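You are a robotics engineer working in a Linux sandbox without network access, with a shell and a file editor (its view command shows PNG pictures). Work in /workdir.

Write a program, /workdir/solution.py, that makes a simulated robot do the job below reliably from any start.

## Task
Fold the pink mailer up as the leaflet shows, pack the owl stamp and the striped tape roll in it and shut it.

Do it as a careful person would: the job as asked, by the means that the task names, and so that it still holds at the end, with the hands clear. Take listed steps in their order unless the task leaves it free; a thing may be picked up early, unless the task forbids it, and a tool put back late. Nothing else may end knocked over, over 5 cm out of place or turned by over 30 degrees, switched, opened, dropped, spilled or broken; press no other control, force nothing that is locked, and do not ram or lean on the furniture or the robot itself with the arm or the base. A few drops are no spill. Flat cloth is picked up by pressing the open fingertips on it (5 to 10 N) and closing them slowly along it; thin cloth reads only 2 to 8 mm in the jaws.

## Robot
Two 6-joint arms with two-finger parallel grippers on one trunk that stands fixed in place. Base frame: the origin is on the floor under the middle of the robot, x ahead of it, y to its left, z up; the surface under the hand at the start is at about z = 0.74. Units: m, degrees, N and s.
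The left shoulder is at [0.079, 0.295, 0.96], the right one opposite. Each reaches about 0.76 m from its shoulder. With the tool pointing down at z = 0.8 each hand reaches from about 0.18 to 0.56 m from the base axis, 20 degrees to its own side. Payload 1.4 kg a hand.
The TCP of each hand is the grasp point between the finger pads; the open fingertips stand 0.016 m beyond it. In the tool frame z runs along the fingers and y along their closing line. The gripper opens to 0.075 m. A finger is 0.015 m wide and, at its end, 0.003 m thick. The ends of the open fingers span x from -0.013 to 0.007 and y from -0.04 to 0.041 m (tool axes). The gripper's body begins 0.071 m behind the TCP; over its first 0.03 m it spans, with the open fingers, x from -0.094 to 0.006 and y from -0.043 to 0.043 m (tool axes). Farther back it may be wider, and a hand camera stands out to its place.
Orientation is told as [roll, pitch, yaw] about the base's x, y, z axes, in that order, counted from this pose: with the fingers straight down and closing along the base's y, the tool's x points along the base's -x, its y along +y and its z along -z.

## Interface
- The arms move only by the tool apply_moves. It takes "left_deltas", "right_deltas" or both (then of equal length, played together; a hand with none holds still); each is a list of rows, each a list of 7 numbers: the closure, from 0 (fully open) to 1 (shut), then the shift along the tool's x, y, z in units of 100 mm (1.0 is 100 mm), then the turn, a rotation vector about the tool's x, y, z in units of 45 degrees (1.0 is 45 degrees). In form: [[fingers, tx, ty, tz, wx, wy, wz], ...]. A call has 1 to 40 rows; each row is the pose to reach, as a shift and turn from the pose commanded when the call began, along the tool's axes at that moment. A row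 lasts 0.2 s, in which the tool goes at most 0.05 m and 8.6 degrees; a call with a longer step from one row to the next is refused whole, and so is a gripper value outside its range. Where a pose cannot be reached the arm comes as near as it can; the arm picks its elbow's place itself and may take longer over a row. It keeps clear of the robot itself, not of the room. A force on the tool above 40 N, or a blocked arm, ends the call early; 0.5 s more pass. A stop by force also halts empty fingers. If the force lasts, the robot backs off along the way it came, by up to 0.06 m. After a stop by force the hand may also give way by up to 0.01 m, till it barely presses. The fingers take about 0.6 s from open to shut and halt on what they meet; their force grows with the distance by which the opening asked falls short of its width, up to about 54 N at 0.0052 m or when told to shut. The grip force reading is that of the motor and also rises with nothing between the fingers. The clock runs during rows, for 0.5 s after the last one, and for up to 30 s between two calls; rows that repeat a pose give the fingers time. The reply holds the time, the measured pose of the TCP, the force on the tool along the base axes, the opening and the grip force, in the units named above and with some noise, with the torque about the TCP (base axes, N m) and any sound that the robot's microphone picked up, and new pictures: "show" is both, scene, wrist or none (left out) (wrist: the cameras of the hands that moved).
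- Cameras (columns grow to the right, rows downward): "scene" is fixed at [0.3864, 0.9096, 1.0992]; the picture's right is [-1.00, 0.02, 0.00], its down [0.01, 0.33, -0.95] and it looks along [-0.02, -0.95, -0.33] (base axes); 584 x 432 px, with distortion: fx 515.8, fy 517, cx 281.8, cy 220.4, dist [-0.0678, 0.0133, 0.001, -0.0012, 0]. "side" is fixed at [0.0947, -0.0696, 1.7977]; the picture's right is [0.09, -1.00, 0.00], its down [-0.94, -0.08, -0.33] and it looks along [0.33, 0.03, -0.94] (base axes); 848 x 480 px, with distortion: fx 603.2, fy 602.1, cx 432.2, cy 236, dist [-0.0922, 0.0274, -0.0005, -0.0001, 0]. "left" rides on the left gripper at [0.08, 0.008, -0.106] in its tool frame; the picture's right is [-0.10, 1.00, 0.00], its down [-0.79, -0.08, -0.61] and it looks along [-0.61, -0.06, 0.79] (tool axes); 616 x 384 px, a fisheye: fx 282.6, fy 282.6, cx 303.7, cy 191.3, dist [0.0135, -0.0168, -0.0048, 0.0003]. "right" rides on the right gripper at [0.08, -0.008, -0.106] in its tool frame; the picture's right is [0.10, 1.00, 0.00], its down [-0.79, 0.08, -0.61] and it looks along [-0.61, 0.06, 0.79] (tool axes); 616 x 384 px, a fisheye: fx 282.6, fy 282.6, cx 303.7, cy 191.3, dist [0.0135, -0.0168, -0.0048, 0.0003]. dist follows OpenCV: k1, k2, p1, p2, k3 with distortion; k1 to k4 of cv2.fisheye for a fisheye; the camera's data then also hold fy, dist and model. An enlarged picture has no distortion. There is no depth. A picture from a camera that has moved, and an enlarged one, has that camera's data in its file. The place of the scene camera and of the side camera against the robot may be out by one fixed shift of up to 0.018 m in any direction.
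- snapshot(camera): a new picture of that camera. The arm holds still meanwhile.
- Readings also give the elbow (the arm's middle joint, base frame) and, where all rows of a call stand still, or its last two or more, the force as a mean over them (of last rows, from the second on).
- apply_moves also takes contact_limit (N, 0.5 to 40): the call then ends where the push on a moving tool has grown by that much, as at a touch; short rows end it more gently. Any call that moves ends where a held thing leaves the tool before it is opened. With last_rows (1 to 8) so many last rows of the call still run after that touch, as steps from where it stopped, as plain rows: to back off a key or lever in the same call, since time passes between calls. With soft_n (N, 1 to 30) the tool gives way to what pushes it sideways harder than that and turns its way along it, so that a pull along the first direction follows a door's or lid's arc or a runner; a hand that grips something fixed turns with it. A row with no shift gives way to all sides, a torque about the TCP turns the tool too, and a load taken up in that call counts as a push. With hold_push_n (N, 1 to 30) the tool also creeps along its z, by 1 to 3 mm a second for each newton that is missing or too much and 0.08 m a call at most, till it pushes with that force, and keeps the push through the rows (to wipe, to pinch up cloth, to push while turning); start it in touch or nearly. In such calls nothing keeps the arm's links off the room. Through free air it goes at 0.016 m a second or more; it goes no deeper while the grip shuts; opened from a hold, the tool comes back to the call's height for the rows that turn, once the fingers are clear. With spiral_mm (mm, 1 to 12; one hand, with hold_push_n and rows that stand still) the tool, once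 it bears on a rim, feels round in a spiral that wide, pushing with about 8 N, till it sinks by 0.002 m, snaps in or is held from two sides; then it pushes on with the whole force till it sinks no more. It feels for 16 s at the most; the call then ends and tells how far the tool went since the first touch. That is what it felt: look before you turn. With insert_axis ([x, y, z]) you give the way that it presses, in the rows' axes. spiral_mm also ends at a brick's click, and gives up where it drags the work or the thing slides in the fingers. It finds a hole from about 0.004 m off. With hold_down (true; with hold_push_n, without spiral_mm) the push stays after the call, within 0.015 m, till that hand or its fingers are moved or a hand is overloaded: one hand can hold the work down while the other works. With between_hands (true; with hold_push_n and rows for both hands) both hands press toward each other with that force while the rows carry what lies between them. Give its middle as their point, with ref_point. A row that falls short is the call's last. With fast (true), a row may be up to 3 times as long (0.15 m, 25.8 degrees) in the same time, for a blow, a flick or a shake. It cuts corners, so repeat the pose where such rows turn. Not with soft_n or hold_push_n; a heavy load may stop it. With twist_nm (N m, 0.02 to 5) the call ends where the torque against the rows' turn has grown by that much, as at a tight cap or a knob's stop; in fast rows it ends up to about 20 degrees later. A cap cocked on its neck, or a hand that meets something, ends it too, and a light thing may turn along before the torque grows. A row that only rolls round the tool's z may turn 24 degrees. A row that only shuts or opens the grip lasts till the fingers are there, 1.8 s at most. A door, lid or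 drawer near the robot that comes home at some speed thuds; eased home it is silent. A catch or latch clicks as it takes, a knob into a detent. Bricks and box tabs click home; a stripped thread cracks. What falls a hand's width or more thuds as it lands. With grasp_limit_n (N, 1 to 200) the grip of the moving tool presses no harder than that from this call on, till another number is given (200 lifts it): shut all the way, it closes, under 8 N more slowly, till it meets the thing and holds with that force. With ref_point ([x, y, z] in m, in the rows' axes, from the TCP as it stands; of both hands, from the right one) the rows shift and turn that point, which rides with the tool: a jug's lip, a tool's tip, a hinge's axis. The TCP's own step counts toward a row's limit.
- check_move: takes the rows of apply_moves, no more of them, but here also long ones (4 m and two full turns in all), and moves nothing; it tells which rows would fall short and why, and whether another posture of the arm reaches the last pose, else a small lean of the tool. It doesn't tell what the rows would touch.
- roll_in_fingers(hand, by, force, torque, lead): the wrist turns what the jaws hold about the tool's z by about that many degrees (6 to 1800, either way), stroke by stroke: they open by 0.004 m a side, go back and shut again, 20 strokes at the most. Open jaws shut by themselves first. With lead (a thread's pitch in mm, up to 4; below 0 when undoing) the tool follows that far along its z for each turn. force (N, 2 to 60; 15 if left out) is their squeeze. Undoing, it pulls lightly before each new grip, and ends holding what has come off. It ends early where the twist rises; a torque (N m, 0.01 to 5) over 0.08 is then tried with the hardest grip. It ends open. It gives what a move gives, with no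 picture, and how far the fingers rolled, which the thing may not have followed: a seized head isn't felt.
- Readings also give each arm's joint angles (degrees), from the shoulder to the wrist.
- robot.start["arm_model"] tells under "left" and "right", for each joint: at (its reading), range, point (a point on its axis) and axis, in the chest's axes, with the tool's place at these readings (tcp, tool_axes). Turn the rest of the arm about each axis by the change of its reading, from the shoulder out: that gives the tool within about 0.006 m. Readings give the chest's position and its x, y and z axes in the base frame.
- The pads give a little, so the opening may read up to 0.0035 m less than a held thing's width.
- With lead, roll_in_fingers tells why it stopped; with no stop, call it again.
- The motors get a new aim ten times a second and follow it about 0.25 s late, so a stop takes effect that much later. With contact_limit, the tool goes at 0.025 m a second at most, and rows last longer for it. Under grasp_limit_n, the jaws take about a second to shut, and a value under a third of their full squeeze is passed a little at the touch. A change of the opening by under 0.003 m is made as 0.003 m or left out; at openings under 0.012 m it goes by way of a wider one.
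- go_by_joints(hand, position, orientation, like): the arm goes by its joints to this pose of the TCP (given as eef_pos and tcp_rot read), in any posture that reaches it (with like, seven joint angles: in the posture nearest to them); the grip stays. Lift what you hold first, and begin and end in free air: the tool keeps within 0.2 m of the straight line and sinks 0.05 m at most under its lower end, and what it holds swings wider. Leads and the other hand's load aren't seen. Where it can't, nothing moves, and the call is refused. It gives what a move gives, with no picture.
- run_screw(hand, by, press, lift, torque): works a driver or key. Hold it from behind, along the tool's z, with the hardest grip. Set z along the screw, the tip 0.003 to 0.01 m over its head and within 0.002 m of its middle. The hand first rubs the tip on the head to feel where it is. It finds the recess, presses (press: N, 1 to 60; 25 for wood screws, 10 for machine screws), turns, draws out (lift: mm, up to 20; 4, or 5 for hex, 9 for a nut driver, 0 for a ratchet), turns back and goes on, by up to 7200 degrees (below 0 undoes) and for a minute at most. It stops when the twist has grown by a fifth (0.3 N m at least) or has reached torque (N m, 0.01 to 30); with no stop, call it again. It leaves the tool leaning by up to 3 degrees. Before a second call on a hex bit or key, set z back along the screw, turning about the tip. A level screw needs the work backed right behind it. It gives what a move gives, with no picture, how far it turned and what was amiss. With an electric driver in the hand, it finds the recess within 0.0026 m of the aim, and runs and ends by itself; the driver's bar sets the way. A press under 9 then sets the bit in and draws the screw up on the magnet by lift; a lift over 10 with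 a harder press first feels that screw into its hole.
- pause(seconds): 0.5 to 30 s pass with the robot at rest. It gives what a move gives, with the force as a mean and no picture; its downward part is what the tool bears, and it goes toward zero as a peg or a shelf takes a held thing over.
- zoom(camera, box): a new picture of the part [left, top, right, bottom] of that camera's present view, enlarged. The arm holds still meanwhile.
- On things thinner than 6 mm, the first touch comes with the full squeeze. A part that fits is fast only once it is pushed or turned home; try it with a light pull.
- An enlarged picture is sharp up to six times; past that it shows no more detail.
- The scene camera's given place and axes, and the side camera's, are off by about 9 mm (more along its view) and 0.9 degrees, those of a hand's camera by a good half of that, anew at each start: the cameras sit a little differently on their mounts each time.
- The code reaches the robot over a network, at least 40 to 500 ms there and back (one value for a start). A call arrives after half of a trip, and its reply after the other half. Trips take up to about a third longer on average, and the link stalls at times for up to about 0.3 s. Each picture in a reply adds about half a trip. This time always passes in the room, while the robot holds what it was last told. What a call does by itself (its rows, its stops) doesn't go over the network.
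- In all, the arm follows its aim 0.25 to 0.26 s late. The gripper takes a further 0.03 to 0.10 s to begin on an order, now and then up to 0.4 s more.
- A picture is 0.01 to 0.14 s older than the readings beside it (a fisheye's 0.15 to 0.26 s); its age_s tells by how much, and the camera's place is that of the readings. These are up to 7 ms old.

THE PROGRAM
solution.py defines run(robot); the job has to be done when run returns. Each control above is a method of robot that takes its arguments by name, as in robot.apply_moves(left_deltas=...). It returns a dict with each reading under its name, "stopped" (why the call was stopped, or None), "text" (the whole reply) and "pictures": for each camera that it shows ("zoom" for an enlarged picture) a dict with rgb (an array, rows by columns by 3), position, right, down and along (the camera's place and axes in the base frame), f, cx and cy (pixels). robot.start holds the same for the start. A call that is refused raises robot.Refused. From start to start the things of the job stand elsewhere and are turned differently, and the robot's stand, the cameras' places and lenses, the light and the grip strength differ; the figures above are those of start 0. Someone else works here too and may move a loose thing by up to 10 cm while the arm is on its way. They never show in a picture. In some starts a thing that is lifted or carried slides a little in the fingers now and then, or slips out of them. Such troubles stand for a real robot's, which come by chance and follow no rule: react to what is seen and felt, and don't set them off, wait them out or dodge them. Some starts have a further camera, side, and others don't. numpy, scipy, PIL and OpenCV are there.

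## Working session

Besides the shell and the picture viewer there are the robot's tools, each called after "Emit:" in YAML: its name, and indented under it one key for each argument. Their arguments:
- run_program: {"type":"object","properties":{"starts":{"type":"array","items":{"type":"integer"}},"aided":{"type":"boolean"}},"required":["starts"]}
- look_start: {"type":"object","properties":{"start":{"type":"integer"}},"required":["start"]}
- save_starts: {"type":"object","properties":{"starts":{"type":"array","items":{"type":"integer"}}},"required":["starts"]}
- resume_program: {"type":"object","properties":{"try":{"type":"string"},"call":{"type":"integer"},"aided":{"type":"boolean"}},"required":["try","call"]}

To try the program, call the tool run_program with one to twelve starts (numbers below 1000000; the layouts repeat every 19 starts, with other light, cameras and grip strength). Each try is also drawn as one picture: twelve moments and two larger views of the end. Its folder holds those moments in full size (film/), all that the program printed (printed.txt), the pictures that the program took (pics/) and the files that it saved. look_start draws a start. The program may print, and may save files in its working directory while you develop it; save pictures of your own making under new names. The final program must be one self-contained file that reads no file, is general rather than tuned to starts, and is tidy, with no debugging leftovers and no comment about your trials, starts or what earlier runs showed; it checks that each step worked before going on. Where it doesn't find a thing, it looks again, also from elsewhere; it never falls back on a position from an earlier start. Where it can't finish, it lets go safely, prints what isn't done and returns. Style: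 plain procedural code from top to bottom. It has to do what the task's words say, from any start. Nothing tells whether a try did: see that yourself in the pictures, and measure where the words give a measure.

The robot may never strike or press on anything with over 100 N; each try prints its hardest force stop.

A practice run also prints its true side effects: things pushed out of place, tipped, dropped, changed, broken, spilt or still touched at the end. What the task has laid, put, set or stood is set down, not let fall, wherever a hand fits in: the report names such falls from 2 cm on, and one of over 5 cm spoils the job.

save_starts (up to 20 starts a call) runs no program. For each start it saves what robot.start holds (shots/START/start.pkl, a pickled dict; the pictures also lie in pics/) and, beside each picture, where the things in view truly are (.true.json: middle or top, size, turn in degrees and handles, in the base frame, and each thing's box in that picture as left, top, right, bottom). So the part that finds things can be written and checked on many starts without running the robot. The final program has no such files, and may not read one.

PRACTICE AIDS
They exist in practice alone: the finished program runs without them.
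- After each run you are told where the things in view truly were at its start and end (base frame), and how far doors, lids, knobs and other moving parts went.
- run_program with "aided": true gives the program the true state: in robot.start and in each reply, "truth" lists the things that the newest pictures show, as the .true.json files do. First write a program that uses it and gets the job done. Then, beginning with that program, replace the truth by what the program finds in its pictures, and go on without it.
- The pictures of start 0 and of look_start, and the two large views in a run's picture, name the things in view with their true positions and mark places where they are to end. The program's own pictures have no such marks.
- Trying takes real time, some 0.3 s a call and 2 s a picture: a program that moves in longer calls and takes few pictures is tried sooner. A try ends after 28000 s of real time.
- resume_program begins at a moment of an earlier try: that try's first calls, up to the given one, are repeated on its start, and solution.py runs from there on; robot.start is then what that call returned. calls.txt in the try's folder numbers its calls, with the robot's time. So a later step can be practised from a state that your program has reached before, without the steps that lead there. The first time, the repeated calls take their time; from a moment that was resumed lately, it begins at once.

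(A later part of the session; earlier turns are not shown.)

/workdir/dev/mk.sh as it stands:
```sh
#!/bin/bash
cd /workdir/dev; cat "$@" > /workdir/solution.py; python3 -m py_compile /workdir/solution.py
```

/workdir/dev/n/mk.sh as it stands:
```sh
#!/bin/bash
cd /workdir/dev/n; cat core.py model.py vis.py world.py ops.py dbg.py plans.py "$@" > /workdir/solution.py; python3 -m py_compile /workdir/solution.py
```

```bash
cd /workdir/dev/p; wc -l *.py; cat mk.sh; cat core.py
```

```text
   471 core.py
    79 dbg.py
    41 dry.py
     9 edges.py
    31 fake.py
    15 feas.py
   125 find.py
    13 lib.py
    35 m1.py
    61 main.py
   101 model.py
   473 ops.py
   143 pack.py
   158 place.py
    33 plans.py
    19 rep.py
     6 rs.py
   163 see.py
     4 sub.py
     9 t1.py
     6 t2.py
   148 vis.py
   141 world.py
    35 x1.py
    13 x2.py
  2332 total
#!/bin/bash
cd /workdir/dev/p; cat core.py model.py vis.py world.py find.py see.py place.py ops.py pack.py main.py dbg.py > /workdir/solution.py; echo TOFILE=1 >> /workdir/solution.py; for a in "$@"; do if [ -f "$a" ]; then cat "$a"; else echo "$a"; fi >> /workdir/solution.py; done; python3 -m py_compile /workdir/solution.py
import re
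from contextlib import suppress
from copy import deepcopy
from itertools import product
from types import SimpleNamespace

import cv2
import numpy as np
from scipy.spatial import cKDTree
from scipy.spatial.distance import cdist
from scipy.spatial.transform import Rotation as Rot

HANDS = ('left', 'right')
OTHER = {'left': 'right', 'right': 'left'}
SIDE = {'left': -1, 'right': 1}
TABLE = 0.74
U, V, UP = np.eye(3)
NO_FORCE, NOTHING = np.zeros(3), np.zeros((0, 3))
S = SimpleNamespace(carrying=None, clicks=0, places={}, packed={}, locked=[], folds=(), tried=[], adrift=set())


class Trouble(Exception):
    """A step did not go as planned."""


# ---------------------------------------------------------------- geometry

def unit(v):
    return np.asarray(v, float) / np.linalg.norm(v)


def cs(deg):
    return np.cos(np.radians(deg)), np.sin(np.radians(deg))


def rotv(v):
    return cv2.Rodrigues(np.asarray(v, float))[0]


def rot(axis, deg):
    return rotv(unit(axis) * np.radians(deg))


def logr(R):
    return Rot.from_matrix(R).as_rotvec()


def T(p, R):
    M = np.eye(4)
    M[:3, :3], M[:3, 3] = R, p
    return M


def apply(M, P):
    return np.asarray(P) @ M[:3, :3].T + M[:3, 3]


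def frame(z, x):
    """Tool axes with the fingers along z and the tool's x as near to x as can be."""
    z = unit(z)
    x = unit(x - z * (np.asarray(x) @ z))
    return np.c_[x, np.cross(z, x), z]


def blend(A, B, t):
    return T(A[:3, 3] * (1 - t) + B[:3, 3] * t, A[:3, :3] @ rotv(logr(A[:3, :3].T @ B[:3, :3]) * t))


def apart(A, B):
    return np.linalg.norm(A[:3, 3] - B[:3, 3]), np.degrees(np.linalg.norm(logr(A[:3, :3].T @ B[:3, :3])))


# ---------------------------------------------------------------- the arms

JOINTS = [0, 1, 3, 4, 5, 6]
STIFFNESS = np.array([80, 80, 80, 10, 10, 10.])
HALF_OPEN = 0.0375
MOST_LAG = 0.088
TIP = np.array([0.001, 0, 0.016])
PARKED = {'left': np.array([-25, -20, 90, 80, 80, -100.]), 'right': np.array([5, -20, 90, 80, 90, -70.])}


def chain(axes, points, tool, q):
    """Tool poses, joint axes and joint points for rows of joint angles."""
    q = np.radians(np.atleast_2d(q))
    R, p = np.tile(np.eye(3), (len(q), 1, 1)), np.zeros((len(q), 3))
    ax, pt = [], []
    for i in range(6):
        ax.append(R @ axes[i])
        pt.append(R @ points[i] + p)
        R = R @ Rot.from_rotvec(q[:, i:i + 1] * axes[i]).as_matrix()
        p = pt[-1] - R @ points[i]
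    M = np.tile(np.eye(4), (len(q), 1, 1))
    M[:, :3, :3], M[:, :3, 3] = R, p
    return M @ tool, np.stack(ax, 1), np.stack(pt, 1)


def read_arms(start):
    """Both arm models, turned to all joints at zero."""
    S.arm = {}
    for h in HANDS:
        m, chest = start['arm_model'][h], np.array(start['chest position'])
        axes = np.array([unit(m['axis'][j]) for j in JOINTS])
        tool = T(m['tcp'] + chest, Rot.from_matrix(np.array(m['tool_axes']).T).as_matrix())
        M, ax, pt = chain(axes, np.array(m['point'])[JOINTS] + chest, tool, -np.array(m['at'])[JOINTS])
        S.arm[h] = SimpleNamespace(axes=ax[0], points=pt[0], tool=M[0], range=np.array(m['range'])[JOINTS])


def fk(h, q):
    a = S.arm[h]
    return chain(a.axes, a.points, a.tool, q)


def ik(h, G):
    """Elbow-up joint angles for a stack of tool poses; out of reach, the elbow comes out overstretched."""
    a, s = S.arm[h], SIDE[h]
    P = a.points
    wrist = np.array([P[5, 0], P[0, 1], P[5, 2]])
    D = np.reshape(G, (-1, 4, 4)) @ np.linalg.inv(a.tool)
    W = D[:, :3, :3] @ wrist + D[:, :3, 3] - P[0]
    yaw = np.arctan2(W[:, 1], W[:, 0])
    M = Rot.from_rotvec(-yaw[:, None] * UP).as_matrix() @ D[:, :3, :3]
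    pitch = np.arctan2(s * M[:, 0, 1], s * M[:, 2, 1])
    roll = np.arctan2(s * M[:, 1, 0], -s * M[:, 1, 2])
    upper, fore, link = [(b - c)[2] + 1j * (b - c)[0] for b, c in ((P[2], P[1]), (P[3], P[2]), (wrist, P[3]))]
    end = W[:, 2] + 1j * np.hypot(W[:, 0], W[:, 1]) - (P[1] - P[0]) @ [1j, 0, 1] - link * np.exp(1j * pitch)
    cosine = (abs(end) ** 2 - abs(upper) ** 2 - abs(fore) ** 2) / (2 * abs(upper) * abs(fore))
    elbow = np.arccos(np.clip(cosine, -1, 1)) - np.angle(fore / upper) - 2 * np.maximum(cosine - 1, 0)
    shoulder = np.angle(end / (upper + fore * np.exp(1j * elbow)))
    bend = np.angle(np.exp(1j * (pitch - shoulder - elbow)))
    return np.degrees(np.c_[s * yaw, shoulder, elbow, bend, np.arccos(np.clip(M[:, 1, 1], -1, 1)), roll])


def joints(h, reply=None):
    return np.array((reply or S.last)[h + '_joint angles'])[JOINTS]


def reading(h, reply=None):
    r = reply or S.last
    return T(r[h + '_eef_pos'], Rot.from_euler('xyz', r[h + '_tcp_rot'], degrees=True).as_matrix() * [-1, 1, -1])


def true_pose(h, reply=None):
    """The tool's pose with the joint offsets that the cameras have found."""
    q = joints(h, reply)
    M = fk(h, [q, q + S.offset[h]])[0]
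    return reading(h, reply) @ np.linalg.inv(M[0]) @ M[1]


def in_box(h, point=TIP):
    """Where a point of the tool is, in the mailer's frame."""
    return apply(np.linalg.inv(S.box) @ true_pose(h), point)


def way(place, R, grip, point=TIP, force=NO_FORCE):
    """A waypoint in the mailer's frame: the tool's point at that place, pushing with that force."""
    return SimpleNamespace(pose=T(place - R @ point, R), grip=grip, point=np.asarray(point), force=np.asarray(force, float))


def pushing(w, force):
    return SimpleNamespace(**{**vars(w), 'force': np.asarray(force, float)})


def shifted(w, by):
    return way(apply(w.pose, w.point) + by, w.pose[:3, :3], w.grip, w.point)


def swung(w, hinge, axis, angle):
    """A waypoint turned round a line; its force stays."""
    R = rot(axis, angle)
    return SimpleNamespace(**{**vars(w), 'pose': T(hinge - R @ hinge, R) @ w.pose})


def grip_for(gap):
    return float(np.clip(1 - gap / (2 * HALF_OPEN), 0, 1))


def corner(R, toward, grip=1., finger=None):
    """The corner of the fingertips that leads in a direction."""
    y = HALF_OPEN * (1 - grip)
    ys = (-y - 0.0025, y + 0.0025) if finger is None else (finger * y, finger * (y + 0.0025))
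    C = np.array(list(product((-0.0046, 0.0065), ys, [0.016])))
    lead = C @ R.T @ toward
    weight = np.exp((lead - lead.max()) / 0.0004)
    return weight @ C / weight.sum()


def stacked(ways):
    return SimpleNamespace(poses=np.array([w.pose for w in ways]), points=np.array([apply(w.pose, w.point) for w in ways]),
                           forces=np.array([w.force for w in ways]), grips=np.array([w.grip for w in ways]))


def aims(h, rows, box):
    """Joint angles at stacked waypoints, and the angles to command so that the soft joints give the forces there."""
    q = ik(h, box @ rows.poses)
    _, ax, pt = fk(h, q)
    torques = np.einsum('nji,ni->nj', np.cross(ax, apply(box, rows.points)[:, None] - pt), rows.forces @ box[:3, :3].T)
    return q, q - S.offset[h] + np.degrees(torques / STIFFNESS)


# ---------------------------------------------------------------- room to move

FINGER_BALLS = np.array([(1, 1.5, 12, 4), (4, 4, -10, 5), (-16, 3, 0, 4), (-27, 5, -18, 6), (0, 8, -32, 9), (-48, 8, -34, 9),
                         (-70, 10, -46, 10), (-85, 11, -56, 10), (-4, 11, -56, 11), (-44, 11, -56, 11)]) / 1000
BODY_BALLS = np.array([(x, y, -83, 14) for x in (-8, -44, -80) for y in (-30, 0, 30)]
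                      + [(-44, 0, -115, 29), (10, 0, -120, 10), (40, 0, -120, 10), (80, 0, -115, 20)]) / 1000
BALL_RADII = np.r_[np.tile(FINGER_BALLS[:, 3], 2), BODY_BALLS[:, 3], 0.045, 0.04, 0.04, 0.038, [0.033] * 4, 0.045, 0.05, [0.042] * 4]
EVERY_BALL = np.arange(len(BALL_RADII))
PAST_TIPS, BODY, ARM = np.delete(EVERY_BALL[:33], [0, 1, 2, 10, 11, 12]), EVERY_BALL[20:33], EVERY_BALL[33:]
BEAM = np.array([[-0.1, -0.42, 0.8], [0.16, 0.42, 0.86]])
RIGHTMOST = -0.46
ROOMY = 0.02


def hand_balls(M, grip):
    """Centres of the spheres that stand for fingers, gripper and camera."""
    gap = HALF_OPEN * (1 - np.broadcast_to(grip, len(M)))[:, None, None] * V
    fingers = FINGER_BALLS[:, :3] + gap
    local = np.concatenate([fingers, fingers * [1, -1, 1], np.tile(BODY_BALLS[:, :3], (len(M), 1, 1))], 1)
    return local @ M[:, :3, :3].transpose(0, 2, 1) + M[:, None, :3, 3]


def balls(h, q, grip):
    """The hand's spheres and those of wrist, forearm and upper arm."""
    M, ax, pt = fk(h, q)
    arm = [pt[:, j] + k * ax[:, j] for j, k in ((4, -0.026), (4, 0.02), (3, -0.02), (3, 0.02))]
    forearm = pt[:, 2] - pt[:, 3]
    arm += [pt[:, 3] + t * (0.94 * forearm + 0.23 * np.cross(ax[:, 2], forearm)) for t in np.linspace(0.2, 0.95, 5)]
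    arm += [pt[:, 2] + t * (pt[:, 1] - pt[:, 2]) for t in np.linspace(0, 0.8, 5)]
    return np.concatenate([hand_balls(M, grip), np.stack(arm, 1)], 1)


def balls_now(h):
    return balls(h, np.array([joints(h) + S.offset[h], ik(h, S.command[h])[0]]), S.grip[h])


def joint_room(h, q):
    """Distance from the joints' ends, at 2 mm a degree, row by row."""
    lo, hi = S.arm[h].range.T
    return 0.002 * np.minimum(q - lo - [0, 0, 14, 0, 8, 0], hi - q - [0, 0, 0, 0, 8, 0]).min(-1)


def beam_room(B):
    out = np.maximum(BEAM[0] - B, B - BEAM[1])
    return (np.linalg.norm(np.maximum(out, 0), axis=-1) + np.minimum(out.max(-1), 0) - BALL_RADII).min(-1)


def wall_room(B):
    return (B[..., 1] - RIGHTMOST - BALL_RADII).min(-1)


def gaps(B, tree, which, floor=-np.inf):
    """Distance of some of the spheres from a cloud of points and from a floor, row by row."""
    B = B[:, which]
    return (np.minimum(B[..., 2] - floor, tree.query(B, distance_upper_bound=0.1)[0]) - BALL_RADII[which]).min(-1)


def arm_room(A, B):
    """Distance between any of some poses of one arm and any of the other's."""
    return (cdist(A.reshape(-1, 3), B.reshape(-1, 3)) - np.tile(BALL_RADII, len(A))[:, None] - np.tile(BALL_RADII, len(B))).min()


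def options(make, choices, card=NOTHING, handled=NOTHING, moved=NOTHING, hands=HANDS, most=150):
    """The ways of doing a step, in the mailer's frame, in which the hand clears the card.

    Only the fingers may touch what is handled; what is moved goes with the hand from the fourth waypoint on."""
    found, trees = [], [cKDTree(points) for points in (card, handled, moved)]
    for choice in choices:
        ways, cost = make(*choice)
        if ways:
            rows = stacked(ways)
            B = hand_balls(rows.poses, rows.grips)
            room = min(gaps(B, trees[0], PAST_TIPS, 0).min() + 0.006, gaps(B, trees[1], BODY).min(), gaps(B[:4], trees[2], PAST_TIPS).min() + 0.006)
            if room > 0:
                found.append(SimpleNamespace(ways=ways, cost=cost + max(0, 0.014 - room), make=make, choice=choice))
    found = sorted(found, key=lambda o: o.cost)[:most]
    return [SimpleNamespace(options=found, hands=hands, rows=stacked([w for o in found for w in o.ways]), card=cKDTree(np.r_[card, handled]),
                            owner=np.repeat(np.arange(len(found)), [len(o.ways) for o in found]))] if found else []


def label(h, o):
    return h, *filter(np.isscalar, o.choice)


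def merit(room, cost):
    return min(room, ROOMY) + 0.15 * min(room, 0.05) - cost


def rated(groups, box, hands=HANDS):
    """The options that the arms can carry out with the mailer at this place, best first."""
    found = []
    for group, h in [(group, h) for group in groups for h in group.hands if h in hands]:
        rows, room = group.rows, np.full(len(group.options), np.inf)
        q, told = aims(h, rows, box)
        on_table = np.where(rows.forces[:, 2] < -5, apply(box, rows.points)[:, 0] - S.edge, 1)
        np.minimum.at(room, group.owner, np.min([joint_room(h, q - S.offset[h]), joint_room(h, told), on_table], 0))
        i = np.flatnonzero(room[group.owner] > 0)
        if not len(i):
            continue
        B, C = balls(h, q[i], rows.grips[i]), balls(h, told[i] + S.offset[h], rows.grips[i])
        np.minimum.at(room, group.owner[i], np.min([
            beam_room(B), beam_room(C) - 0.008, wall_room(B), 2 * (MOST_LAG - np.linalg.norm(B[:, 1] - C[:, 1], axis=1)),
            gaps(B, S.things, EVERY_BALL) + 0.004, gaps(apply(np.linalg.inv(box), B), group.card, ARM, 0) + 0.006], 0))
        for k in np.flatnonzero(room > 0):
            own, o = group.owner[i] == k, group.options[k]
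            cost = o.cost + 0.003 * S.tried.count(label(h, o))
            found.append(SimpleNamespace(**{**vars(o), 'cost': cost}, hand=h, room=room[k], balls=B[own], told=C[own]))
    return sorted(found, key=lambda o: -merit(o.room, o.cost))


def best(box, jobs):
    """The best way to do one of some jobs, each a pair of options for a working and (or None) a helping hand; None if there is none."""
    found, top, parked = None, -np.inf, {h: balls(h, PARKED[h], 0.) for h in HANDS}
    for workers, helpers in jobs:
        workers = rated(workers, box)[:40]
        helpers = helpers if helpers is None else rated(helpers, box, {OTHER[a.hand] for a in workers})
        for a in workers:
            idle = SimpleNamespace(room=1, cost=0, balls=parked[OTHER[a.hand]], told=parked[OTHER[a.hand]])
            for b in [idle] if helpers is None else [b for b in helpers if b.hand != a.hand][:30]:
                room, cost = min(a.room, b.room), a.cost + b.cost
                if merit(room, cost) > top:
                    room = min(room, arm_room(a.balls[::2], b.balls[-1:]), arm_room(a.told[::-2], b.told[-1:]) - 0.005)
                if room > 0 and merit(room, cost) > top:
                    top = merit(room, cost)
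                    found = SimpleNamespace(worker=a, helper=b, room=room, cost=cost, merit=top)
    return found


# ---------------------------------------------------------------- moving

def note(reply):
    if 'left_eef_pos' in reply:
        S.last = reply
    S.clicks += 'click' in reply['text']
    return reply


def play(poses, grips, **settings):
    """Sends commanded poses row by row; raises Trouble where the robot does not get through."""
    done, short, count = 0, 0, len(next(iter(poses.values())))
    while done < count:
        rows, part = {}, slice(done, done + 40)
        for h in poses:
            steps = np.linalg.inv(S.command[h]) @ np.array(poses[h][part])
            rows[h + '_deltas'] = np.c_[grips[h][part], steps[:, :3, 3] * 10, np.degrees(logr(steps[:, :3, :3])) / 45].tolist()
        reply = note(S.robot.apply_moves(**rows, **settings))
        cut = re.search(r'(?:stopped in|as the arm can:) rows? (\d+)', reply['text'])
        done = min(count, done + (int(cut[1]) if cut else 40))
        for h in poses:
            S.command[h], S.grip[h] = poses[h][done - 1], grips[h][done - 1]
        if cut or reply['stopped']:
            S.adrift = set(HANDS)
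        short += sum(map(float, re.findall(r'short by ([\d.]+) m', reply['text'])))
        if short > 0.015:
            raise Trouble('a pose is out of reach')
        if reply['stopped']:
            wanted, S.command = S.command, {h: reading(h) for h in HANDS}
            if S.carrying or 'left the tool' not in reply['stopped']:
                raise Trouble('a move was cut short: %s' % reply['stopped'])
            steps = np.linspace(0, 1, 5)[1:]
            play({h: [blend(S.command[h], wanted[h], t) for t in steps] for h in HANDS}, {h: [S.grip[h]] * len(steps) for h in HANDS})


def pin(h):
    """A call that is cut short leaves the commanded pose known only roughly; this sets it outright, in free air."""
    if h in S.adrift:
        angles = Rot.from_matrix(S.command[h][:3, :3] * [-1, 1, -1]).as_euler('xyz', degrees=True)
        with suppress(S.robot.Refused):
            note(S.robot.go_by_joints(hand=h, position=S.command[h][:3, 3].tolist(), orientation=angles.tolist(), like=list(S.last[h + '_joint angles'])))
            S.adrift.remove(h)


def follow(step=0.02, turn=6., rest=0, limit=None, **ways):
    """Moves one or both hands through waypoints, together; step and turn are the most per row."""
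    ways = {h: w if isinstance(w, list) else [w] for h, w in ways.items()}
    goals, poses, grips = {}, {}, {}
    for h, W in ways.items():
        q, told = aims(h, stacked(W), S.box)
        goals[h] = S.box @ np.array([w.pose for w in W]) @ np.linalg.inv(fk(h, q)[0]) @ fk(h, told + S.trim[h])[0]
        poses[h], grips[h] = [S.command[h]], [S.grip[h]]
    for k in range(max(map(len, ways.values()))):
        ends = {h: min(k, len(ways[h]) - 1) for h in ways}
        n = max(1, int(np.ceil(np.divide([apart(poses[h][-1], goals[h][ends[h]]) for h in ways], [step, turn]).max())))
        for h, j in ends.items():
            begin = poses[h][-1]
            poses[h] += [blend(begin, goals[h][j], (i + 1) / n) for i in range(n)]
            grips[h] += list(np.linspace(grips[h][-1], ways[h][j].grip, n + 1)[1:])
    play({h: p[1:] + p[-1:] * rest for h, p in poses.items()}, {h: g[1:] + g[-1:] * rest for h, g in grips.items()},
         **({} if limit is None else {'grasp_limit_n': limit}))


def retrim(h, w, gain=1., most=3.):
    """Takes what the joints fall short of a waypoint into the next commands; gives the miss of its point."""
    short = aims(h, stacked([w]), S.box)[0][0] - ik(h, true_pose(h))[0]
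    S.trim[h] = np.clip(S.trim[h] + gain * short, -most, most)
    return np.linalg.norm(in_box(h, w.point) - apply(w.pose, w.point))


def settle(h, w, within=0.001):
    """Brings a hand to a waypoint in free air, against the joints' friction."""
    for _ in range(4):
        follow(rest=1, **{h: w})
        if np.linalg.norm(in_box(h, w.point) - apply(w.pose, w.point)) < within:
            return
        retrim(h, w)


def track(h, ways, step=0.005):
    """Follows waypoints one by one, making up for what the hand falls short of each."""
    for w in ways:
        follow(step, 4, **{h: w})
        line('t %s' % np.round(apply(w.pose, w.point) * 1000), h, w.point)  #D
        if retrim(h, w, 0.7, np.array([2.5, 2.5, 2.5, 7, 7, 7])) > 0.016:
            raise Trouble('the %s hand is held up' % h)


def joint_line(h, a, b):
    return np.linspace(a, b, 2 + int(max(np.abs(a - b).max() / 4, *np.divide(apart(*fk(h, [a, b])[0]), [0.015, 5]))))[1:]


def free_route(h, begin, end, grips):
    """The shortest roomy way between two postures; it may be tight only near its ends, and only if they are."""
    card, other = cKDTree(apply(S.box, card_points(PANELS))), balls_now(OTHER[h])
    load = 0.035 * (S.carrying == h)

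    def rooms(q):
        found = []
        for grip in grips:
            B = balls(h, q + S.offset[h], grip)
            things = [np.minimum(gaps(B, tree, EVERY_BALL, TABLE), tree.query(B[:, [0, 10]].mean(1))[0] - load) for tree in (card, S.things)]
            found.append(np.c_[things[0], things[1], beam_room(B), wall_room(B), [arm_room(b[None], other) for b in B]])
        return np.min(found, 0), B[:, 0]

    (first, last), tips = rooms(np.array([begin, end]))

    def roomy(q, gain):
        room, tip = rooms(q)
        near = [at - 0.003 + gain * np.linalg.norm(tip - there, axis=1)[:, None] for at, there in zip((first, last), tips)]
        return (room >= np.minimum(ROOMY, np.minimum(*near))).all()

    dice, (lo, hi), centre = np.random.default_rng(0), S.arm[h].range.T, (begin + end) / 2
    middle = np.clip(centre + dice.normal(size=(400, 6)) * [20, 25, 20, 20, 20, 20] * dice.uniform(0.1, 1.2, (400, 1)), lo + 12, hi - 12)
    routes = [[begin, m, end] for m in [centre, *middle]]
    routes += [r for r in ([begin, begin + m - centre, end + m - centre, end] for m in middle) if joint_room(h, np.array(r[1:3])).min() > 0.01]
    routes.sort(key=lambda r: np.linalg.norm(np.diff(r, axis=0) * [2, 2, 2, 1, 1, 0.5], axis=1).sum())
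    for gain, route in product((0.15, 0), routes):
        if roomy(np.array(route[1:-1]), gain):
            path = np.concatenate([joint_line(h, a, b) for a, b in zip(route, route[1:])])
            if roomy(path, gain):
                return path
    raise Trouble('no free way for the %s hand' % h)


def travel(h, goal, grip=None):
    """Takes a hand through free air to a waypoint, or to joint angles with a grip."""
    pin(h)
    S.trim[h] = np.zeros(6)
    end, grip = (aims(h, stacked([goal]), S.box)[1][0], goal.grip) if grip is None else (goal, grip)
    poses, M = [S.command[h]], fk(h, free_route(h, ik(h, S.command[h])[0], end, {grip, S.grip[h]}))[0]
    for here, ahead in zip(M, [*M[1:], None]):
        while (np.divide(apart(poses[-1], here), [0.045, 8.]) > 1).any():
            poses.append(blend(poses[-1], here, 0.9 / np.divide(apart(poses[-1], here), [0.045, 8.]).max()))
        if ahead is None or (np.divide(apart(poses[-1], ahead), [0.04, 8.]) > 1).any():
            poses.append(here)
    poses = poses[1:] + poses[-1:]
    play({h: poses}, {h: [grip] * len(poses)})


def park(h):
    if apart(S.command[h], fk(h, PARKED[h])[0][0])[0] > 0.01:
        travel(h, PARKED[h], S.grip[h] if S.carrying == h else 0.)
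```

```bash
cd /workdir/dev/p; cat model.py vis.py world.py
```

```text
# ---------------------------------------------------------------- the mailer

HALF = 0.0015


def make_panels():
    """The blank's panels as it lies flat: u to the right, v toward the lid, from the middle of the base."""
    panels = {}

    def add(name, parent, hinge, out, outline):
        outline, out = np.array(outline) / 1000, np.asarray(out, float)
        if cv2.contourArea(outline.astype(np.float32), True) < 0:
            outline = outline[::-1]
        hull = cv2.convexHull(outline.astype(np.float32))[:, 0].astype(float)
        normals = np.array([unit([e[1], -e[0]]) for e in np.roll(hull, -1, 0) - hull])
        grid = np.stack(np.meshgrid(*[np.linspace(a, b, 2 + int((b - a) / 0.009)) for a, b in zip(hull.min(0), hull.max(0))]), -1).reshape(-1, 2)
        limits, reach = np.sum(hull * normals, 1), outline @ out[:2] - hinge / 1000
        dots = np.r_[grid[(grid @ normals.T - limits).max(1) < 1e-4], hull]
        panels[name] = SimpleNamespace(parent=parent, hinge=out * hinge / 1000 + HALF * UP, out=out, axis=np.cross(out, UP),
                                       length=reach.max(), width=np.ptp(outline[reach < 1e-4] @ out[1::-1]), outline=outline, normals=normals, limits=limits,
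                                       dots=np.c_[dots, np.full(len(dots), HALF)], chain=panels[parent].chain + [name] if parent else [])

    def mirrored(half):
        return half + [(-u, v) for u, v in half[::-1]]

    add('base', None, 0, V, mirrored([(88.3, -51.6), (88.3, 51.6)]))
    add('front wall', 'base', 51.6, -V, mirrored([(4, -104.5), (8.5, -108), (10.5, -114.3), (85, -114.3), (85, -51.6)]))
    add('back wall', 'base', 51.6, V, mirrored([(85, 51.6), (85, 114.5)]))
    add('lid', 'back wall', 114.5, V, mirrored([(76.5, 114.5), (76.5, 213.5)]))
    add('tuck flap', 'lid', 213.5, V, mirrored([(72.5, 213.5), (72.5, 249), (70.8, 257), (66, 264), (59, 268.7), (51, 270.3)]))
    ear = np.array([(85, 54.7), (128, 54.7), (131.7, 58.5), (131.7, 96.5), (107.5, 110.5), (85, 112)])
    wing = np.array([(76.5, 117), (85, 117.5), (95, 121), (104, 127), (112, 135), (120, 145), (130.5, 159), (130.5, 187.5), (76.5, 206.5)])
    for side, s in SIDE.items():
        def strip(near, wide, far, narrow):
            return [(s * near, -wide), (s * far, -narrow), (s * far, narrow), (s * near, wide)]
        add(side + ' front ear', 'front wall', 85, s * U, ear * [s, -1])
        add(side + ' back ear', 'back wall', 85, s * U, ear * [s, 1])
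        add(side + ' outer wall', 'base', 88.3, s * U, strip(88.3, 52.7, 151.3, 52.7))
        add(side + ' wall top', side + ' outer wall', 151.3, s * U, strip(151.3, 48.9, 158, 48.7))
        add(side + ' inner wall', side + ' wall top', 158, s * U, strip(158, 48.7, 218.5, 45.7))
        add(side + ' lid wing', 'lid', 76.5, s * U, wing * [s, 1])
    return panels


def make_edges():
    """Points along the panels' edges, their directions, their panels and the crease that each lies on."""
    found = []
    for i, (name, p) in enumerate(PANELS.items()):
        for a, b in zip(p.outline, np.roll(p.outline, -1, 0)):
            n, along = max(1, int(np.linalg.norm(b - a) / 0.004)), np.r_[unit(b - a), 0]
            for t in (np.arange(n) + 0.5) / n:
                x = np.r_[a + (b - a) * t, HALF]
                creases = [j for j, (other, q) in enumerate(PANELS.items())
                           if q.parent and name in (other, q.parent) and abs(along @ q.axis) > 0.99 and abs((x - q.hinge) @ q.out) < 1e-4]
                if abs(x[0]) < 0.218 or abs(x[1]) > 0.012:
                    found.append((x, along, i, creases[0] if creases else 0))
    return [np.array(column) for column in zip(*found)]


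PANELS = make_panels()
HINGES = list(PANELS)[1:]
BACK_EARS, FRONT_EARS, INNER_WALLS, WINGS = [[side + k for side in SIDE] for k in (' back ear', ' front ear', ' inner wall', ' lid wing')]
MOVES_WITH = np.array([[k in p.chain for k in HINGES] for p in PANELS.values()])
EDGE_POINTS, EDGE_ALONG, EDGE_PANEL, EDGE_CREASE = make_edges()


def folded(name, angle):
    p = PANELS[name]
    R = rotv(p.axis * np.radians(angle))
    return T(p.hinge - R @ p.hinge, R)


def panel_frames(box, angles):
    frames = {'base': box}
    for name in HINGES:
        frames[name] = frames[PANELS[name].parent] @ folded(name, angles[name])
    return frames


def card_points(names, **angles):
    """Points on some panels, in the mailer's frame."""
    frames = panel_frames(np.eye(4), {**S.angles, **angles})
    return np.concatenate([NOTHING] + [apply(frames[k], PANELS[k].dots) for k in names])


def carried(name):
    """A panel and those that hang on it."""
    return [k for k, p in PANELS.items() if name in p.chain]


def card_but(without=(), *more, **angles):
    return np.concatenate([card_points([k for k in PANELS if k not in without], **angles), *more])


def crease(name, at=0.):
    """A point on a flap's hinge, the way the flap points when unfolded, the way it rises and its axis, in the mailer's frame."""
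    p = PANELS[name]
    M = panel_frames(np.eye(4), S.angles)[p.parent]
    return apply(M, p.hinge + at * np.abs(p.axis)), M[:3, :3] @ p.out, M[:3, 2], M[:3, :3] @ p.axis


# ---------------------------------------------------------------- pictures

def given_pose(pic):
    return T(pic['position'], Rot.from_matrix(np.c_[pic['right'], pic['down'], pic['along']]).as_matrix())


def project(pic, camera, points):
    X = (np.atleast_2d(points) - camera[:3, 3]) @ camera[:3, :3]
    if pic.get('model') == 'fisheye':
        r = np.hypot(X[:, 0], X[:, 1])
        angle = np.arctan2(r, X[:, 2])
        x, y = X[:, :2].T * angle * np.polyval([*pic['dist'][::-1], 1], angle ** 2) / np.maximum(r, 1e-9)
    else:
        x, y = X[:, :2].T / np.maximum(X[:, 2], 1e-3)
        if 'dist' in pic:
            (k1, k2, p1, p2, k3), (x, y) = pic['dist'], np.clip([x, y], -1.5, 1.5)
            r2 = x * x + y * y
            s = np.polyval([k3, k2, k1, 1], r2)
            x, y = x * s + 2 * p1 * x * y + p2 * (r2 + 2 * x * x), y * s + p1 * (r2 + 2 * y * y) + 2 * p2 * x * y
    return np.c_[pic['cx'] + pic['f'] * x, pic['cy'] + pic.get('fy', pic['f']) * y]


def edge_normals(pic, camera, points, along):
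    """Pixels of edge points, the edges' normals there, and how the pixels move with the points."""
    at = project(pic, camera, points)
    slopes = np.stack([(project(pic, camera, points + 1e-5 * e) - at) / 1e-5 for e in np.eye(3)], 2)
    t = np.einsum('nij,nj->ni', slopes, along)
    return at, np.c_[t[:, 1], -t[:, 0]] / (np.linalg.norm(t, axis=1)[:, None] + 1e-9), slopes


def sample(image, xy, how=cv2.INTER_LINEAR):
    xy = xy.astype(np.float32)
    return cv2.remap(image, xy[..., 0], xy[..., 1], how, borderMode=cv2.BORDER_REPLICATE)


def covered(frames, eye, points, own, reach=0.995, grow=0.002):
    """Which sight lines from the eye pass through a panel other than their own."""
    hit = np.zeros(len(points), bool)
    for i, (name, p) in enumerate(PANELS.items()):
        M = frames[name]
        e, X = (eye - M[:3, 3]) @ M[:3, :3], (points - M[:3, 3]) @ M[:3, :3]
        t = (HALF - e[2]) / (X[:, 2] - e[2] + 1e-12)
        Q = e[:2] + t[:, None] * (X[:, :2] - e[:2])
        hit |= ((Q @ p.normals.T - p.limits).max(1) < grow) & (t > 0) & (t < reach) & (own != i)
    return hit


def behind_arms(view, points):
    """Which points the arms hide from a camera."""
    eye = view.camera[:3, 3]
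    sight = points - eye
    far = np.linalg.norm(sight, axis=1)[:, None]
    B, r = view.arms - eye, np.tile(BALL_RADII, 2)
    ahead = sight / far @ B.T
    return ((np.sum(B * B, 1) - ahead ** 2 < r * r) & (ahead > r + 0.06) & (ahead < far)).any(1)


def visible_edges(view, box, angles, panels=None):
    frames, eye = panel_frames(box, angles), view.camera[:3, 3]
    M = np.array(list(frames.values()))[EDGE_PANEL]
    P, along, normal = np.einsum('nij,nj->ni', M[:, :3, :3], EDGE_POINTS) + M[:, :3, 3], np.einsum('nij,nj->ni', M[:, :3, :3], EDGE_ALONG), M[:, :3, 2]
    sight = (eye - P) / np.linalg.norm(eye - P, axis=1)[:, None]
    facing = np.sum(sight * normal, 1)
    P += normal * np.sign(facing)[:, None] * HALF
    fold = np.array([0, *[angles[k] for k in HINGES]])[EDGE_CREASE]
    at = project(view.pic, view.camera, P)
    keep = (np.abs(facing) > 0.12) & ((EDGE_CREASE == 0) | (fold > 50) & (facing < 0)) & (sight @ view.camera[:3, 2] < -0.3)
    keep &= ((at > 3) & (at < np.array(view.pic['rgb'].shape[1::-1]) - 4)).all(1)
    i = np.flatnonzero(keep if panels is None else keep & panels[EDGE_PANEL])
    i = i[~covered(frames, eye, P[i], EDGE_PANEL[i]) & ~behind_arms(view, P[i])]
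    P, out = P[i], np.cross(along[i], normal[i])
    at, n, slopes = edge_normals(view.pic, view.camera, P, along[i])
    n *= np.sign(np.einsum('ni,nij,nj->n', n, slopes, out))[:, None]
    return SimpleNamespace(points=P, at=at, normal=n, slopes=slopes, panel=EDGE_PANEL[i], crease=EDGE_CREASE[i] > 0, frames=frames,
                           free=~covered(frames, eye, P + out * 0.006, EDGE_PANEL[i], 10, 0.001))


def features(pic):
    """Brightness, blueness, how pink a pixel is, and whether it shows the robot."""
    plain = 'dist' in pic
    im = cv2.GaussianBlur(pic['rgb'].astype(np.float32), (0, 0), 0.7 if plain else 1.2)
    logs = np.log(im + 6)
    red, blue = logs[..., 0] - logs[..., 1], logs[..., 2] - logs[..., 1]
    pink = ramp(blue, -0.2, -0.08) * np.maximum(ramp(red, 0.1, 0.16), ramp(im[..., 0], 235, 247)) * ramp(red, 0.85, 0.7) * ramp(im[..., 0], 60, 85)
    dark = ((im[..., 0] < 110) & (red < 0.24) & (blue > -0.17)).astype(np.uint8)
    dark = cv2.dilate(cv2.morphologyEx(dark, cv2.MORPH_OPEN, np.ones((5, 5) if plain else (9, 9), np.uint8)), np.ones((7, 7), np.uint8))
    return np.dstack([logs.mean(2), blue, pink, dark]).astype(np.float32)


def ramp(x, low, high):
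    return np.clip((x - low) / (high - low), 0, 1)


def match_edges(view, e, reach, outline_only=False):
    """Offset along each edge's normal to the likeliest border of a pink face, and its weight."""
    s, along = np.arange(-reach - 4, reach + 4.01, 0.5), np.c_[-e.normal[:, 1], e.normal[:, 0]]
    strips = sum(sample(view.features, (e.at + k * along)[:, None] + s[:, None] * e.normal[:, None]) for k in (-1.2, 0, 1.2)) / 3

    def at(k):
        return strips[:, 8 + k:strips.shape[1] - 8 + k]

    change, s = at(2) - at(-2), s[8:-8]
    step = np.hypot(change[..., 0], 1.5 * change[..., 1])
    peak = np.pad((step[:, 1:-1] >= step[:, :-2]) & (step[:, 1:-1] > step[:, 2:]), ((0, 0), (1, 1)))
    score = peak * ramp(step, 0.04, 0.16) * np.minimum(at(-4), at(-7))[..., 2] * (np.maximum(at(0), at(4))[..., 3] < 0.3)
    score = score * np.where(e.free[:, None], 1 - 0.8 * np.maximum(at(5), at(8))[..., 2], 0. if outline_only else 1.)
    score *= np.exp(-0.5 * (s / (0.7 * reach)) ** 2)
    k, row = np.clip(score.argmax(1), 1, len(s) - 2), np.arange(len(score))
    a, b, c = step[row, k - 1], step[row, k], step[row, k + 1]
    return s[k] + 0.5 * np.clip(0.5 * (a - c) / np.minimum(a - 2 * b + c, -1e-6), -1, 1), score[row, k] * (score[row, k] > 0.12)


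FINGER_OUTLINE = np.array([(6.5, 19.57, -40), (6.5, 13.33, -25), (6.5, 7.83, -12), (6.5, 6.34, -5), (6.5, 5.53, 0), (6.5, 4.06, 8), (6.5, 3.01, 14),
                           (6.5, 2.55, 16), (6.5, 0, 16), (-4.56, 0, 16), (-11.84, 0, 8), (-18.36, 0, 0), (-24.85, 0, -10), (-31.31, 0, -20)]) / 1000


def find_mount(h, reply):
    """Where a hand's camera sits on its tool, from the outline of the open fingers, and how much of it fits."""
    pic = reply['pictures'][h]
    given = np.linalg.inv(reading(h, reply)) @ given_pose(pic)
    P, along = [], []
    for s in (-1, 1):
        outline = (FINGER_OUTLINE + HALF_OPEN * V) * [1, s, 1]
        for a, b, n in zip(outline, outline[1:], [5, 5, 4, 3, 4, 4, 1, 2, 3, 3, 3, 3, 3]):
            P += [a + (b - a) * t for t in (np.arange(n) + 0.5) / n]
            along += [(a - b) * s] * n
    P, red = np.array(P), cv2.GaussianBlur(pic['rgb'][..., 0].astype(np.float32), (0, 0), 0.7)
    prior, x, mount = np.diag(np.repeat([0.004, 0.006], 3) ** -2), np.zeros(6), given
    for reach in (20, 14, 10, 6, 4, 3, 3):
        at, normal, slopes = edge_normals(pic, mount, P, np.array(along))
        s = np.arange(-reach - 1, reach + 1.01, 0.25)
        strips = sample(red, at[:, None] + s[:, None] * normal[:, None], cv2.INTER_CUBIC)
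        step = (strips[:, 8:] - strips[:, :-8]) * (strips[:, :-8] < 140)
        offset, found = s[4:-4][step.argmax(1)], step.max(1) > 25
        g = np.einsum('ni,nij->nj', normal, slopes)
        J, dx = -np.c_[g, np.cross(P - mount[:3, 3], g)], np.zeros(6)
        for i in range(6):
            w = found / (1 + ((offset - J @ dx) / max(0.6, reach / 4 * (3 - i))) ** 2)
            dx = np.linalg.solve(J.T @ (J * w[:, None]) + prior, J.T @ (w * offset) - prior @ x)
        x += dx
        mount = nudged(given, x)
    return mount, np.mean(found & (np.abs(offset - J @ dx) < 0.7))


def nudged(M, x):
    return T(M[:3, 3] + x[:3], rotv(x[3:6]) @ M[:3, :3])


# ---------------------------------------------------------------- keeping track

SLOTS = {name: slice(6 * i, 6 * i + 6) for i, name in enumerate(('box', 'left', 'right', 'scene', 'side'))}
FIRST_HINGE = 30
STATES = FIRST_HINGE + len(HINGES)
ROUGH = 50
FAINT = 6


def set_up(robot):
    """The filter holds the mailer's place and folds, the arms' joint offsets and the fixed cameras' errors."""
    S.robot, S.last = robot, robot.start
    read_arms(robot.start)
    S.command = {h: reading(h) for h in HANDS}
    S.grip = {h: float(np.clip(1 - robot.start[h + '_opening'] / (2 * HALF_OPEN), 0, 1)) for h in HANDS}
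    S.fixed = {k: pic for k, pic in robot.start['pictures'].items() if k not in HANDS}
    S.angles, S.offset = dict.fromkeys(HINGES, 0.), {k: np.zeros(6) for k in list(SLOTS)[1:]}
    S.box, S.holding, S.things = T([0.4, 0.1, TABLE], rot(UP, -90)), dict.fromkeys(HANDS), cKDTree(NOTHING)
    S.seen_at, S.trim = {h: joints(h) for h in HANDS}, {h: np.zeros(6) for h in HANDS}
    S.mount = {h: find_mount(h, robot.start)[0] for h in HANDS}
    arm, camera = np.radians([0.8, 0.8, 0.8, 2.5, 2.5, 3.5]), np.repeat([0.012, np.radians(0.8)], 3)
    S.spread = np.diag(np.r_[0.02, 0.02, 0.002, 1e-4, 1e-4, 0.05, arm, arm, camera, camera, np.full(len(HINGES), 0.002)] ** 2)


def loosen(shift, turn):
    """The mailer may have slid by about this much, and the folds that are not locked may have given a little."""
    S.spread[[0, 1, 5], [0, 1, 5]] += np.array([shift, shift, np.radians(turn)]) ** 2
    for i, name in enumerate(HINGES, FIRST_HINGE):
        if abs(S.angles[name]) > 5 and ('lid' in name or name.split()[0] not in S.locked):
            S.spread[i, i] += np.radians(1.5) ** 2


def expect(name, angle, spread):
    i = FIRST_HINGE + HINGES.index(name)
    S.spread[i, :] = S.spread[:, i] = 0
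    S.spread[i, i], S.angles[name] = np.radians(spread) ** 2, float(angle)


def place_camera(view):
    if view.name in HANDS:
        camera = true_pose(view.name, view.reply) @ S.mount[view.name]
    else:
        camera, fixed = given_pose(view.pic), S.offset[view.name]
        camera = nudged(camera, fixed)
    view.camera = nudged(camera, view.error)


def view_of(name, pic, reply):
    arms = [balls(h, joints(h, reply) + S.offset[h], 1 - reply[h + '_opening'] / (2 * HALF_OPEN))[0] for h in HANDS]
    view = SimpleNamespace(name=name, pic=pic, reply=reply, features=features(pic), error=np.zeros(6), guess=None, arms=np.concatenate(arms))
    place_camera(view)
    return view


def picture(name, middle=(0, 0.02, 0.03), radius=0.2):
    """A new view; that of a fixed camera is enlarged round a point in the mailer's frame."""
    if name in HANDS:
        return view_of(name, note(S.robot.snapshot(camera=name))['pictures'][name], S.last)
    pic, point = S.fixed[name], apply(S.box, middle)
    size = np.array(pic['rgb'].shape[1::-1])
    half = np.minimum(pic['f'] * radius / np.linalg.norm(point - pic['position']) * size / size[1], size / 2)
    centre = np.clip(project(pic, nudged(given_pose(pic), S.offset[name]), point)[0], half, size - half)
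    return view_of(name, note(S.robot.zoom(camera=name, box=[int(x) for x in (*centre - half, *centre + half)]))['pictures']['zoom'], S.last)


def edge_rows(view, reach, columns, own):
    """The misfits of the mailer's edges in a view, and how they change with what the filter holds."""
    e = visible_edges(view, S.box, S.angles)
    if not len(e.points):
        return None
    scale = np.clip(np.median(np.linalg.norm(e.slopes, axis=(1, 2))) / 1800, 0.6, 2)
    if reach > ROUGH:
        offset, weight = np.sum((project(view.pic, S.box @ view.guess, e.points) - e.at) * e.normal, 1), np.full(len(e.at), 0.2)
    else:
        offset, weight = match_edges(view, e, max(3, int(reach * scale)), reach > 10)
    g, P = np.einsum('ni,nij->nj', e.normal, e.slopes), e.points
    J = np.zeros((len(P), columns))
    J[:, SLOTS['box']] = np.c_[g, np.cross(P - S.box[:3, 3], g)]
    J[:, own] = J[:, SLOTS[view.name]] = -np.c_[g, np.cross(P - view.camera[:3, 3], g)]
    if view.name in HANDS:
        _, axes, points = fk(view.name, joints(view.name, view.reply) + S.offset[view.name])
        J[:, SLOTS[view.name]] = np.array([-np.cross(P - p, g) @ a for a, p in zip(axes[0], points[0])]).T
    for k, name in enumerate(HINGES):
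        M, p = e.frames[name], PANELS[name]
        J[:, FIRST_HINGE + k] = MOVES_WITH[e.panel, k] * (np.cross(P - apply(M, p.hinge), g) @ M[:3, :3] @ p.axis)
    noise = np.hypot(0.6, np.linalg.norm(g, axis=1) * np.where(e.crease, 0.0012, 0.0005))
    return J, offset, weight, noise, np.maximum(noise * 1.5, reach * scale / 5), e.panel


def age_offsets(h):
    """An arm's joint offsets change as it moves."""
    moved, S.seen_at[h] = min(np.linalg.norm(joints(h) - S.seen_at[h]), 90), joints(h)
    S.spread[SLOTS[h], SLOTS[h]] += np.diag(np.radians(np.array([0.3, 0.5, 0.5, 1, 1, 1]) * (0.03 + moved / 150)) ** 2)


def observe(views, reaches):
    """One filter update from some views, with edges sought within ever fewer pixels."""
    n, own = STATES + 6 * len(views), [slice(STATES + 6 * j, STATES + 6 * j + 6) for j in range(len(views))]
    prior = np.diag(np.r_[np.zeros(STATES), np.tile(np.repeat([0.0003, 0.001], 3), len(views)) ** -2])
    prior[:STATES, :STATES] = np.linalg.inv(S.spread)
    x = np.zeros(n)
    for reach in reaches:
        rows = [r for r in (edge_rows(view, reach, n, slot) for view, slot in zip(views, own)) if r]
        if not rows:
            return
        (J, offset, weight, noise, tolerance, panel), dx = map(np.concatenate, zip(*rows)), np.zeros(n)
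        for i in range(6):
            w = weight / (1 + ((offset - J @ dx) / (tolerance * max(1, 3 - i))) ** 2) ** 2 / noise ** 2 / 6
            information = J.T @ (J * w[:, None]) + prior
            dx = np.linalg.solve(information, J.T @ (w * offset) - prior @ x)
        x += dx
        S.box = nudged(S.box, dx)
        for name in S.offset:
            S.offset[name] = S.offset[name] + (np.degrees if name in HANDS else np.asarray)(dx[SLOTS[name]])
        for name, change in zip(HINGES, np.degrees(dx[FIRST_HINGE:])):
            S.angles[name] += change
        for view, slot in zip(views, own):
            view.error = view.error + dx[slot]
            place_camera(view)
    spread = np.linalg.inv(information)[:STATES, :STATES]
    S.spread = (spread + spread.T) / 2


def agreement(view, angles, name):
    """How much of a flap's outline shows in a view if the folds stand at these angles."""
    e = visible_edges(view, S.box, angles, MOVES_WITH[:, HINGES.index(name)])
    if not len(e.points):
        return 0.
    offset, weight = match_edges(view, e, 4)
    return np.sum(weight * np.exp(-0.5 * (offset / 2.5) ** 2))


def scan(views, name, candidates):
    """Finds which of some settings of a flap's folds shows best; gives how much of its outline speaks for that."""
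    scores = [sum(agreement(view, {**S.angles, **angles}, name) for view in views) for angles in candidates]
    for k, angle in candidates[np.argmax(scores)].items():
        expect(k, angle if max(scores) > FAINT else S.angles[k], 3)
    D.scan = ' '.join('%d' % x for x in scores[::2])  #D
    return max(scores)
```

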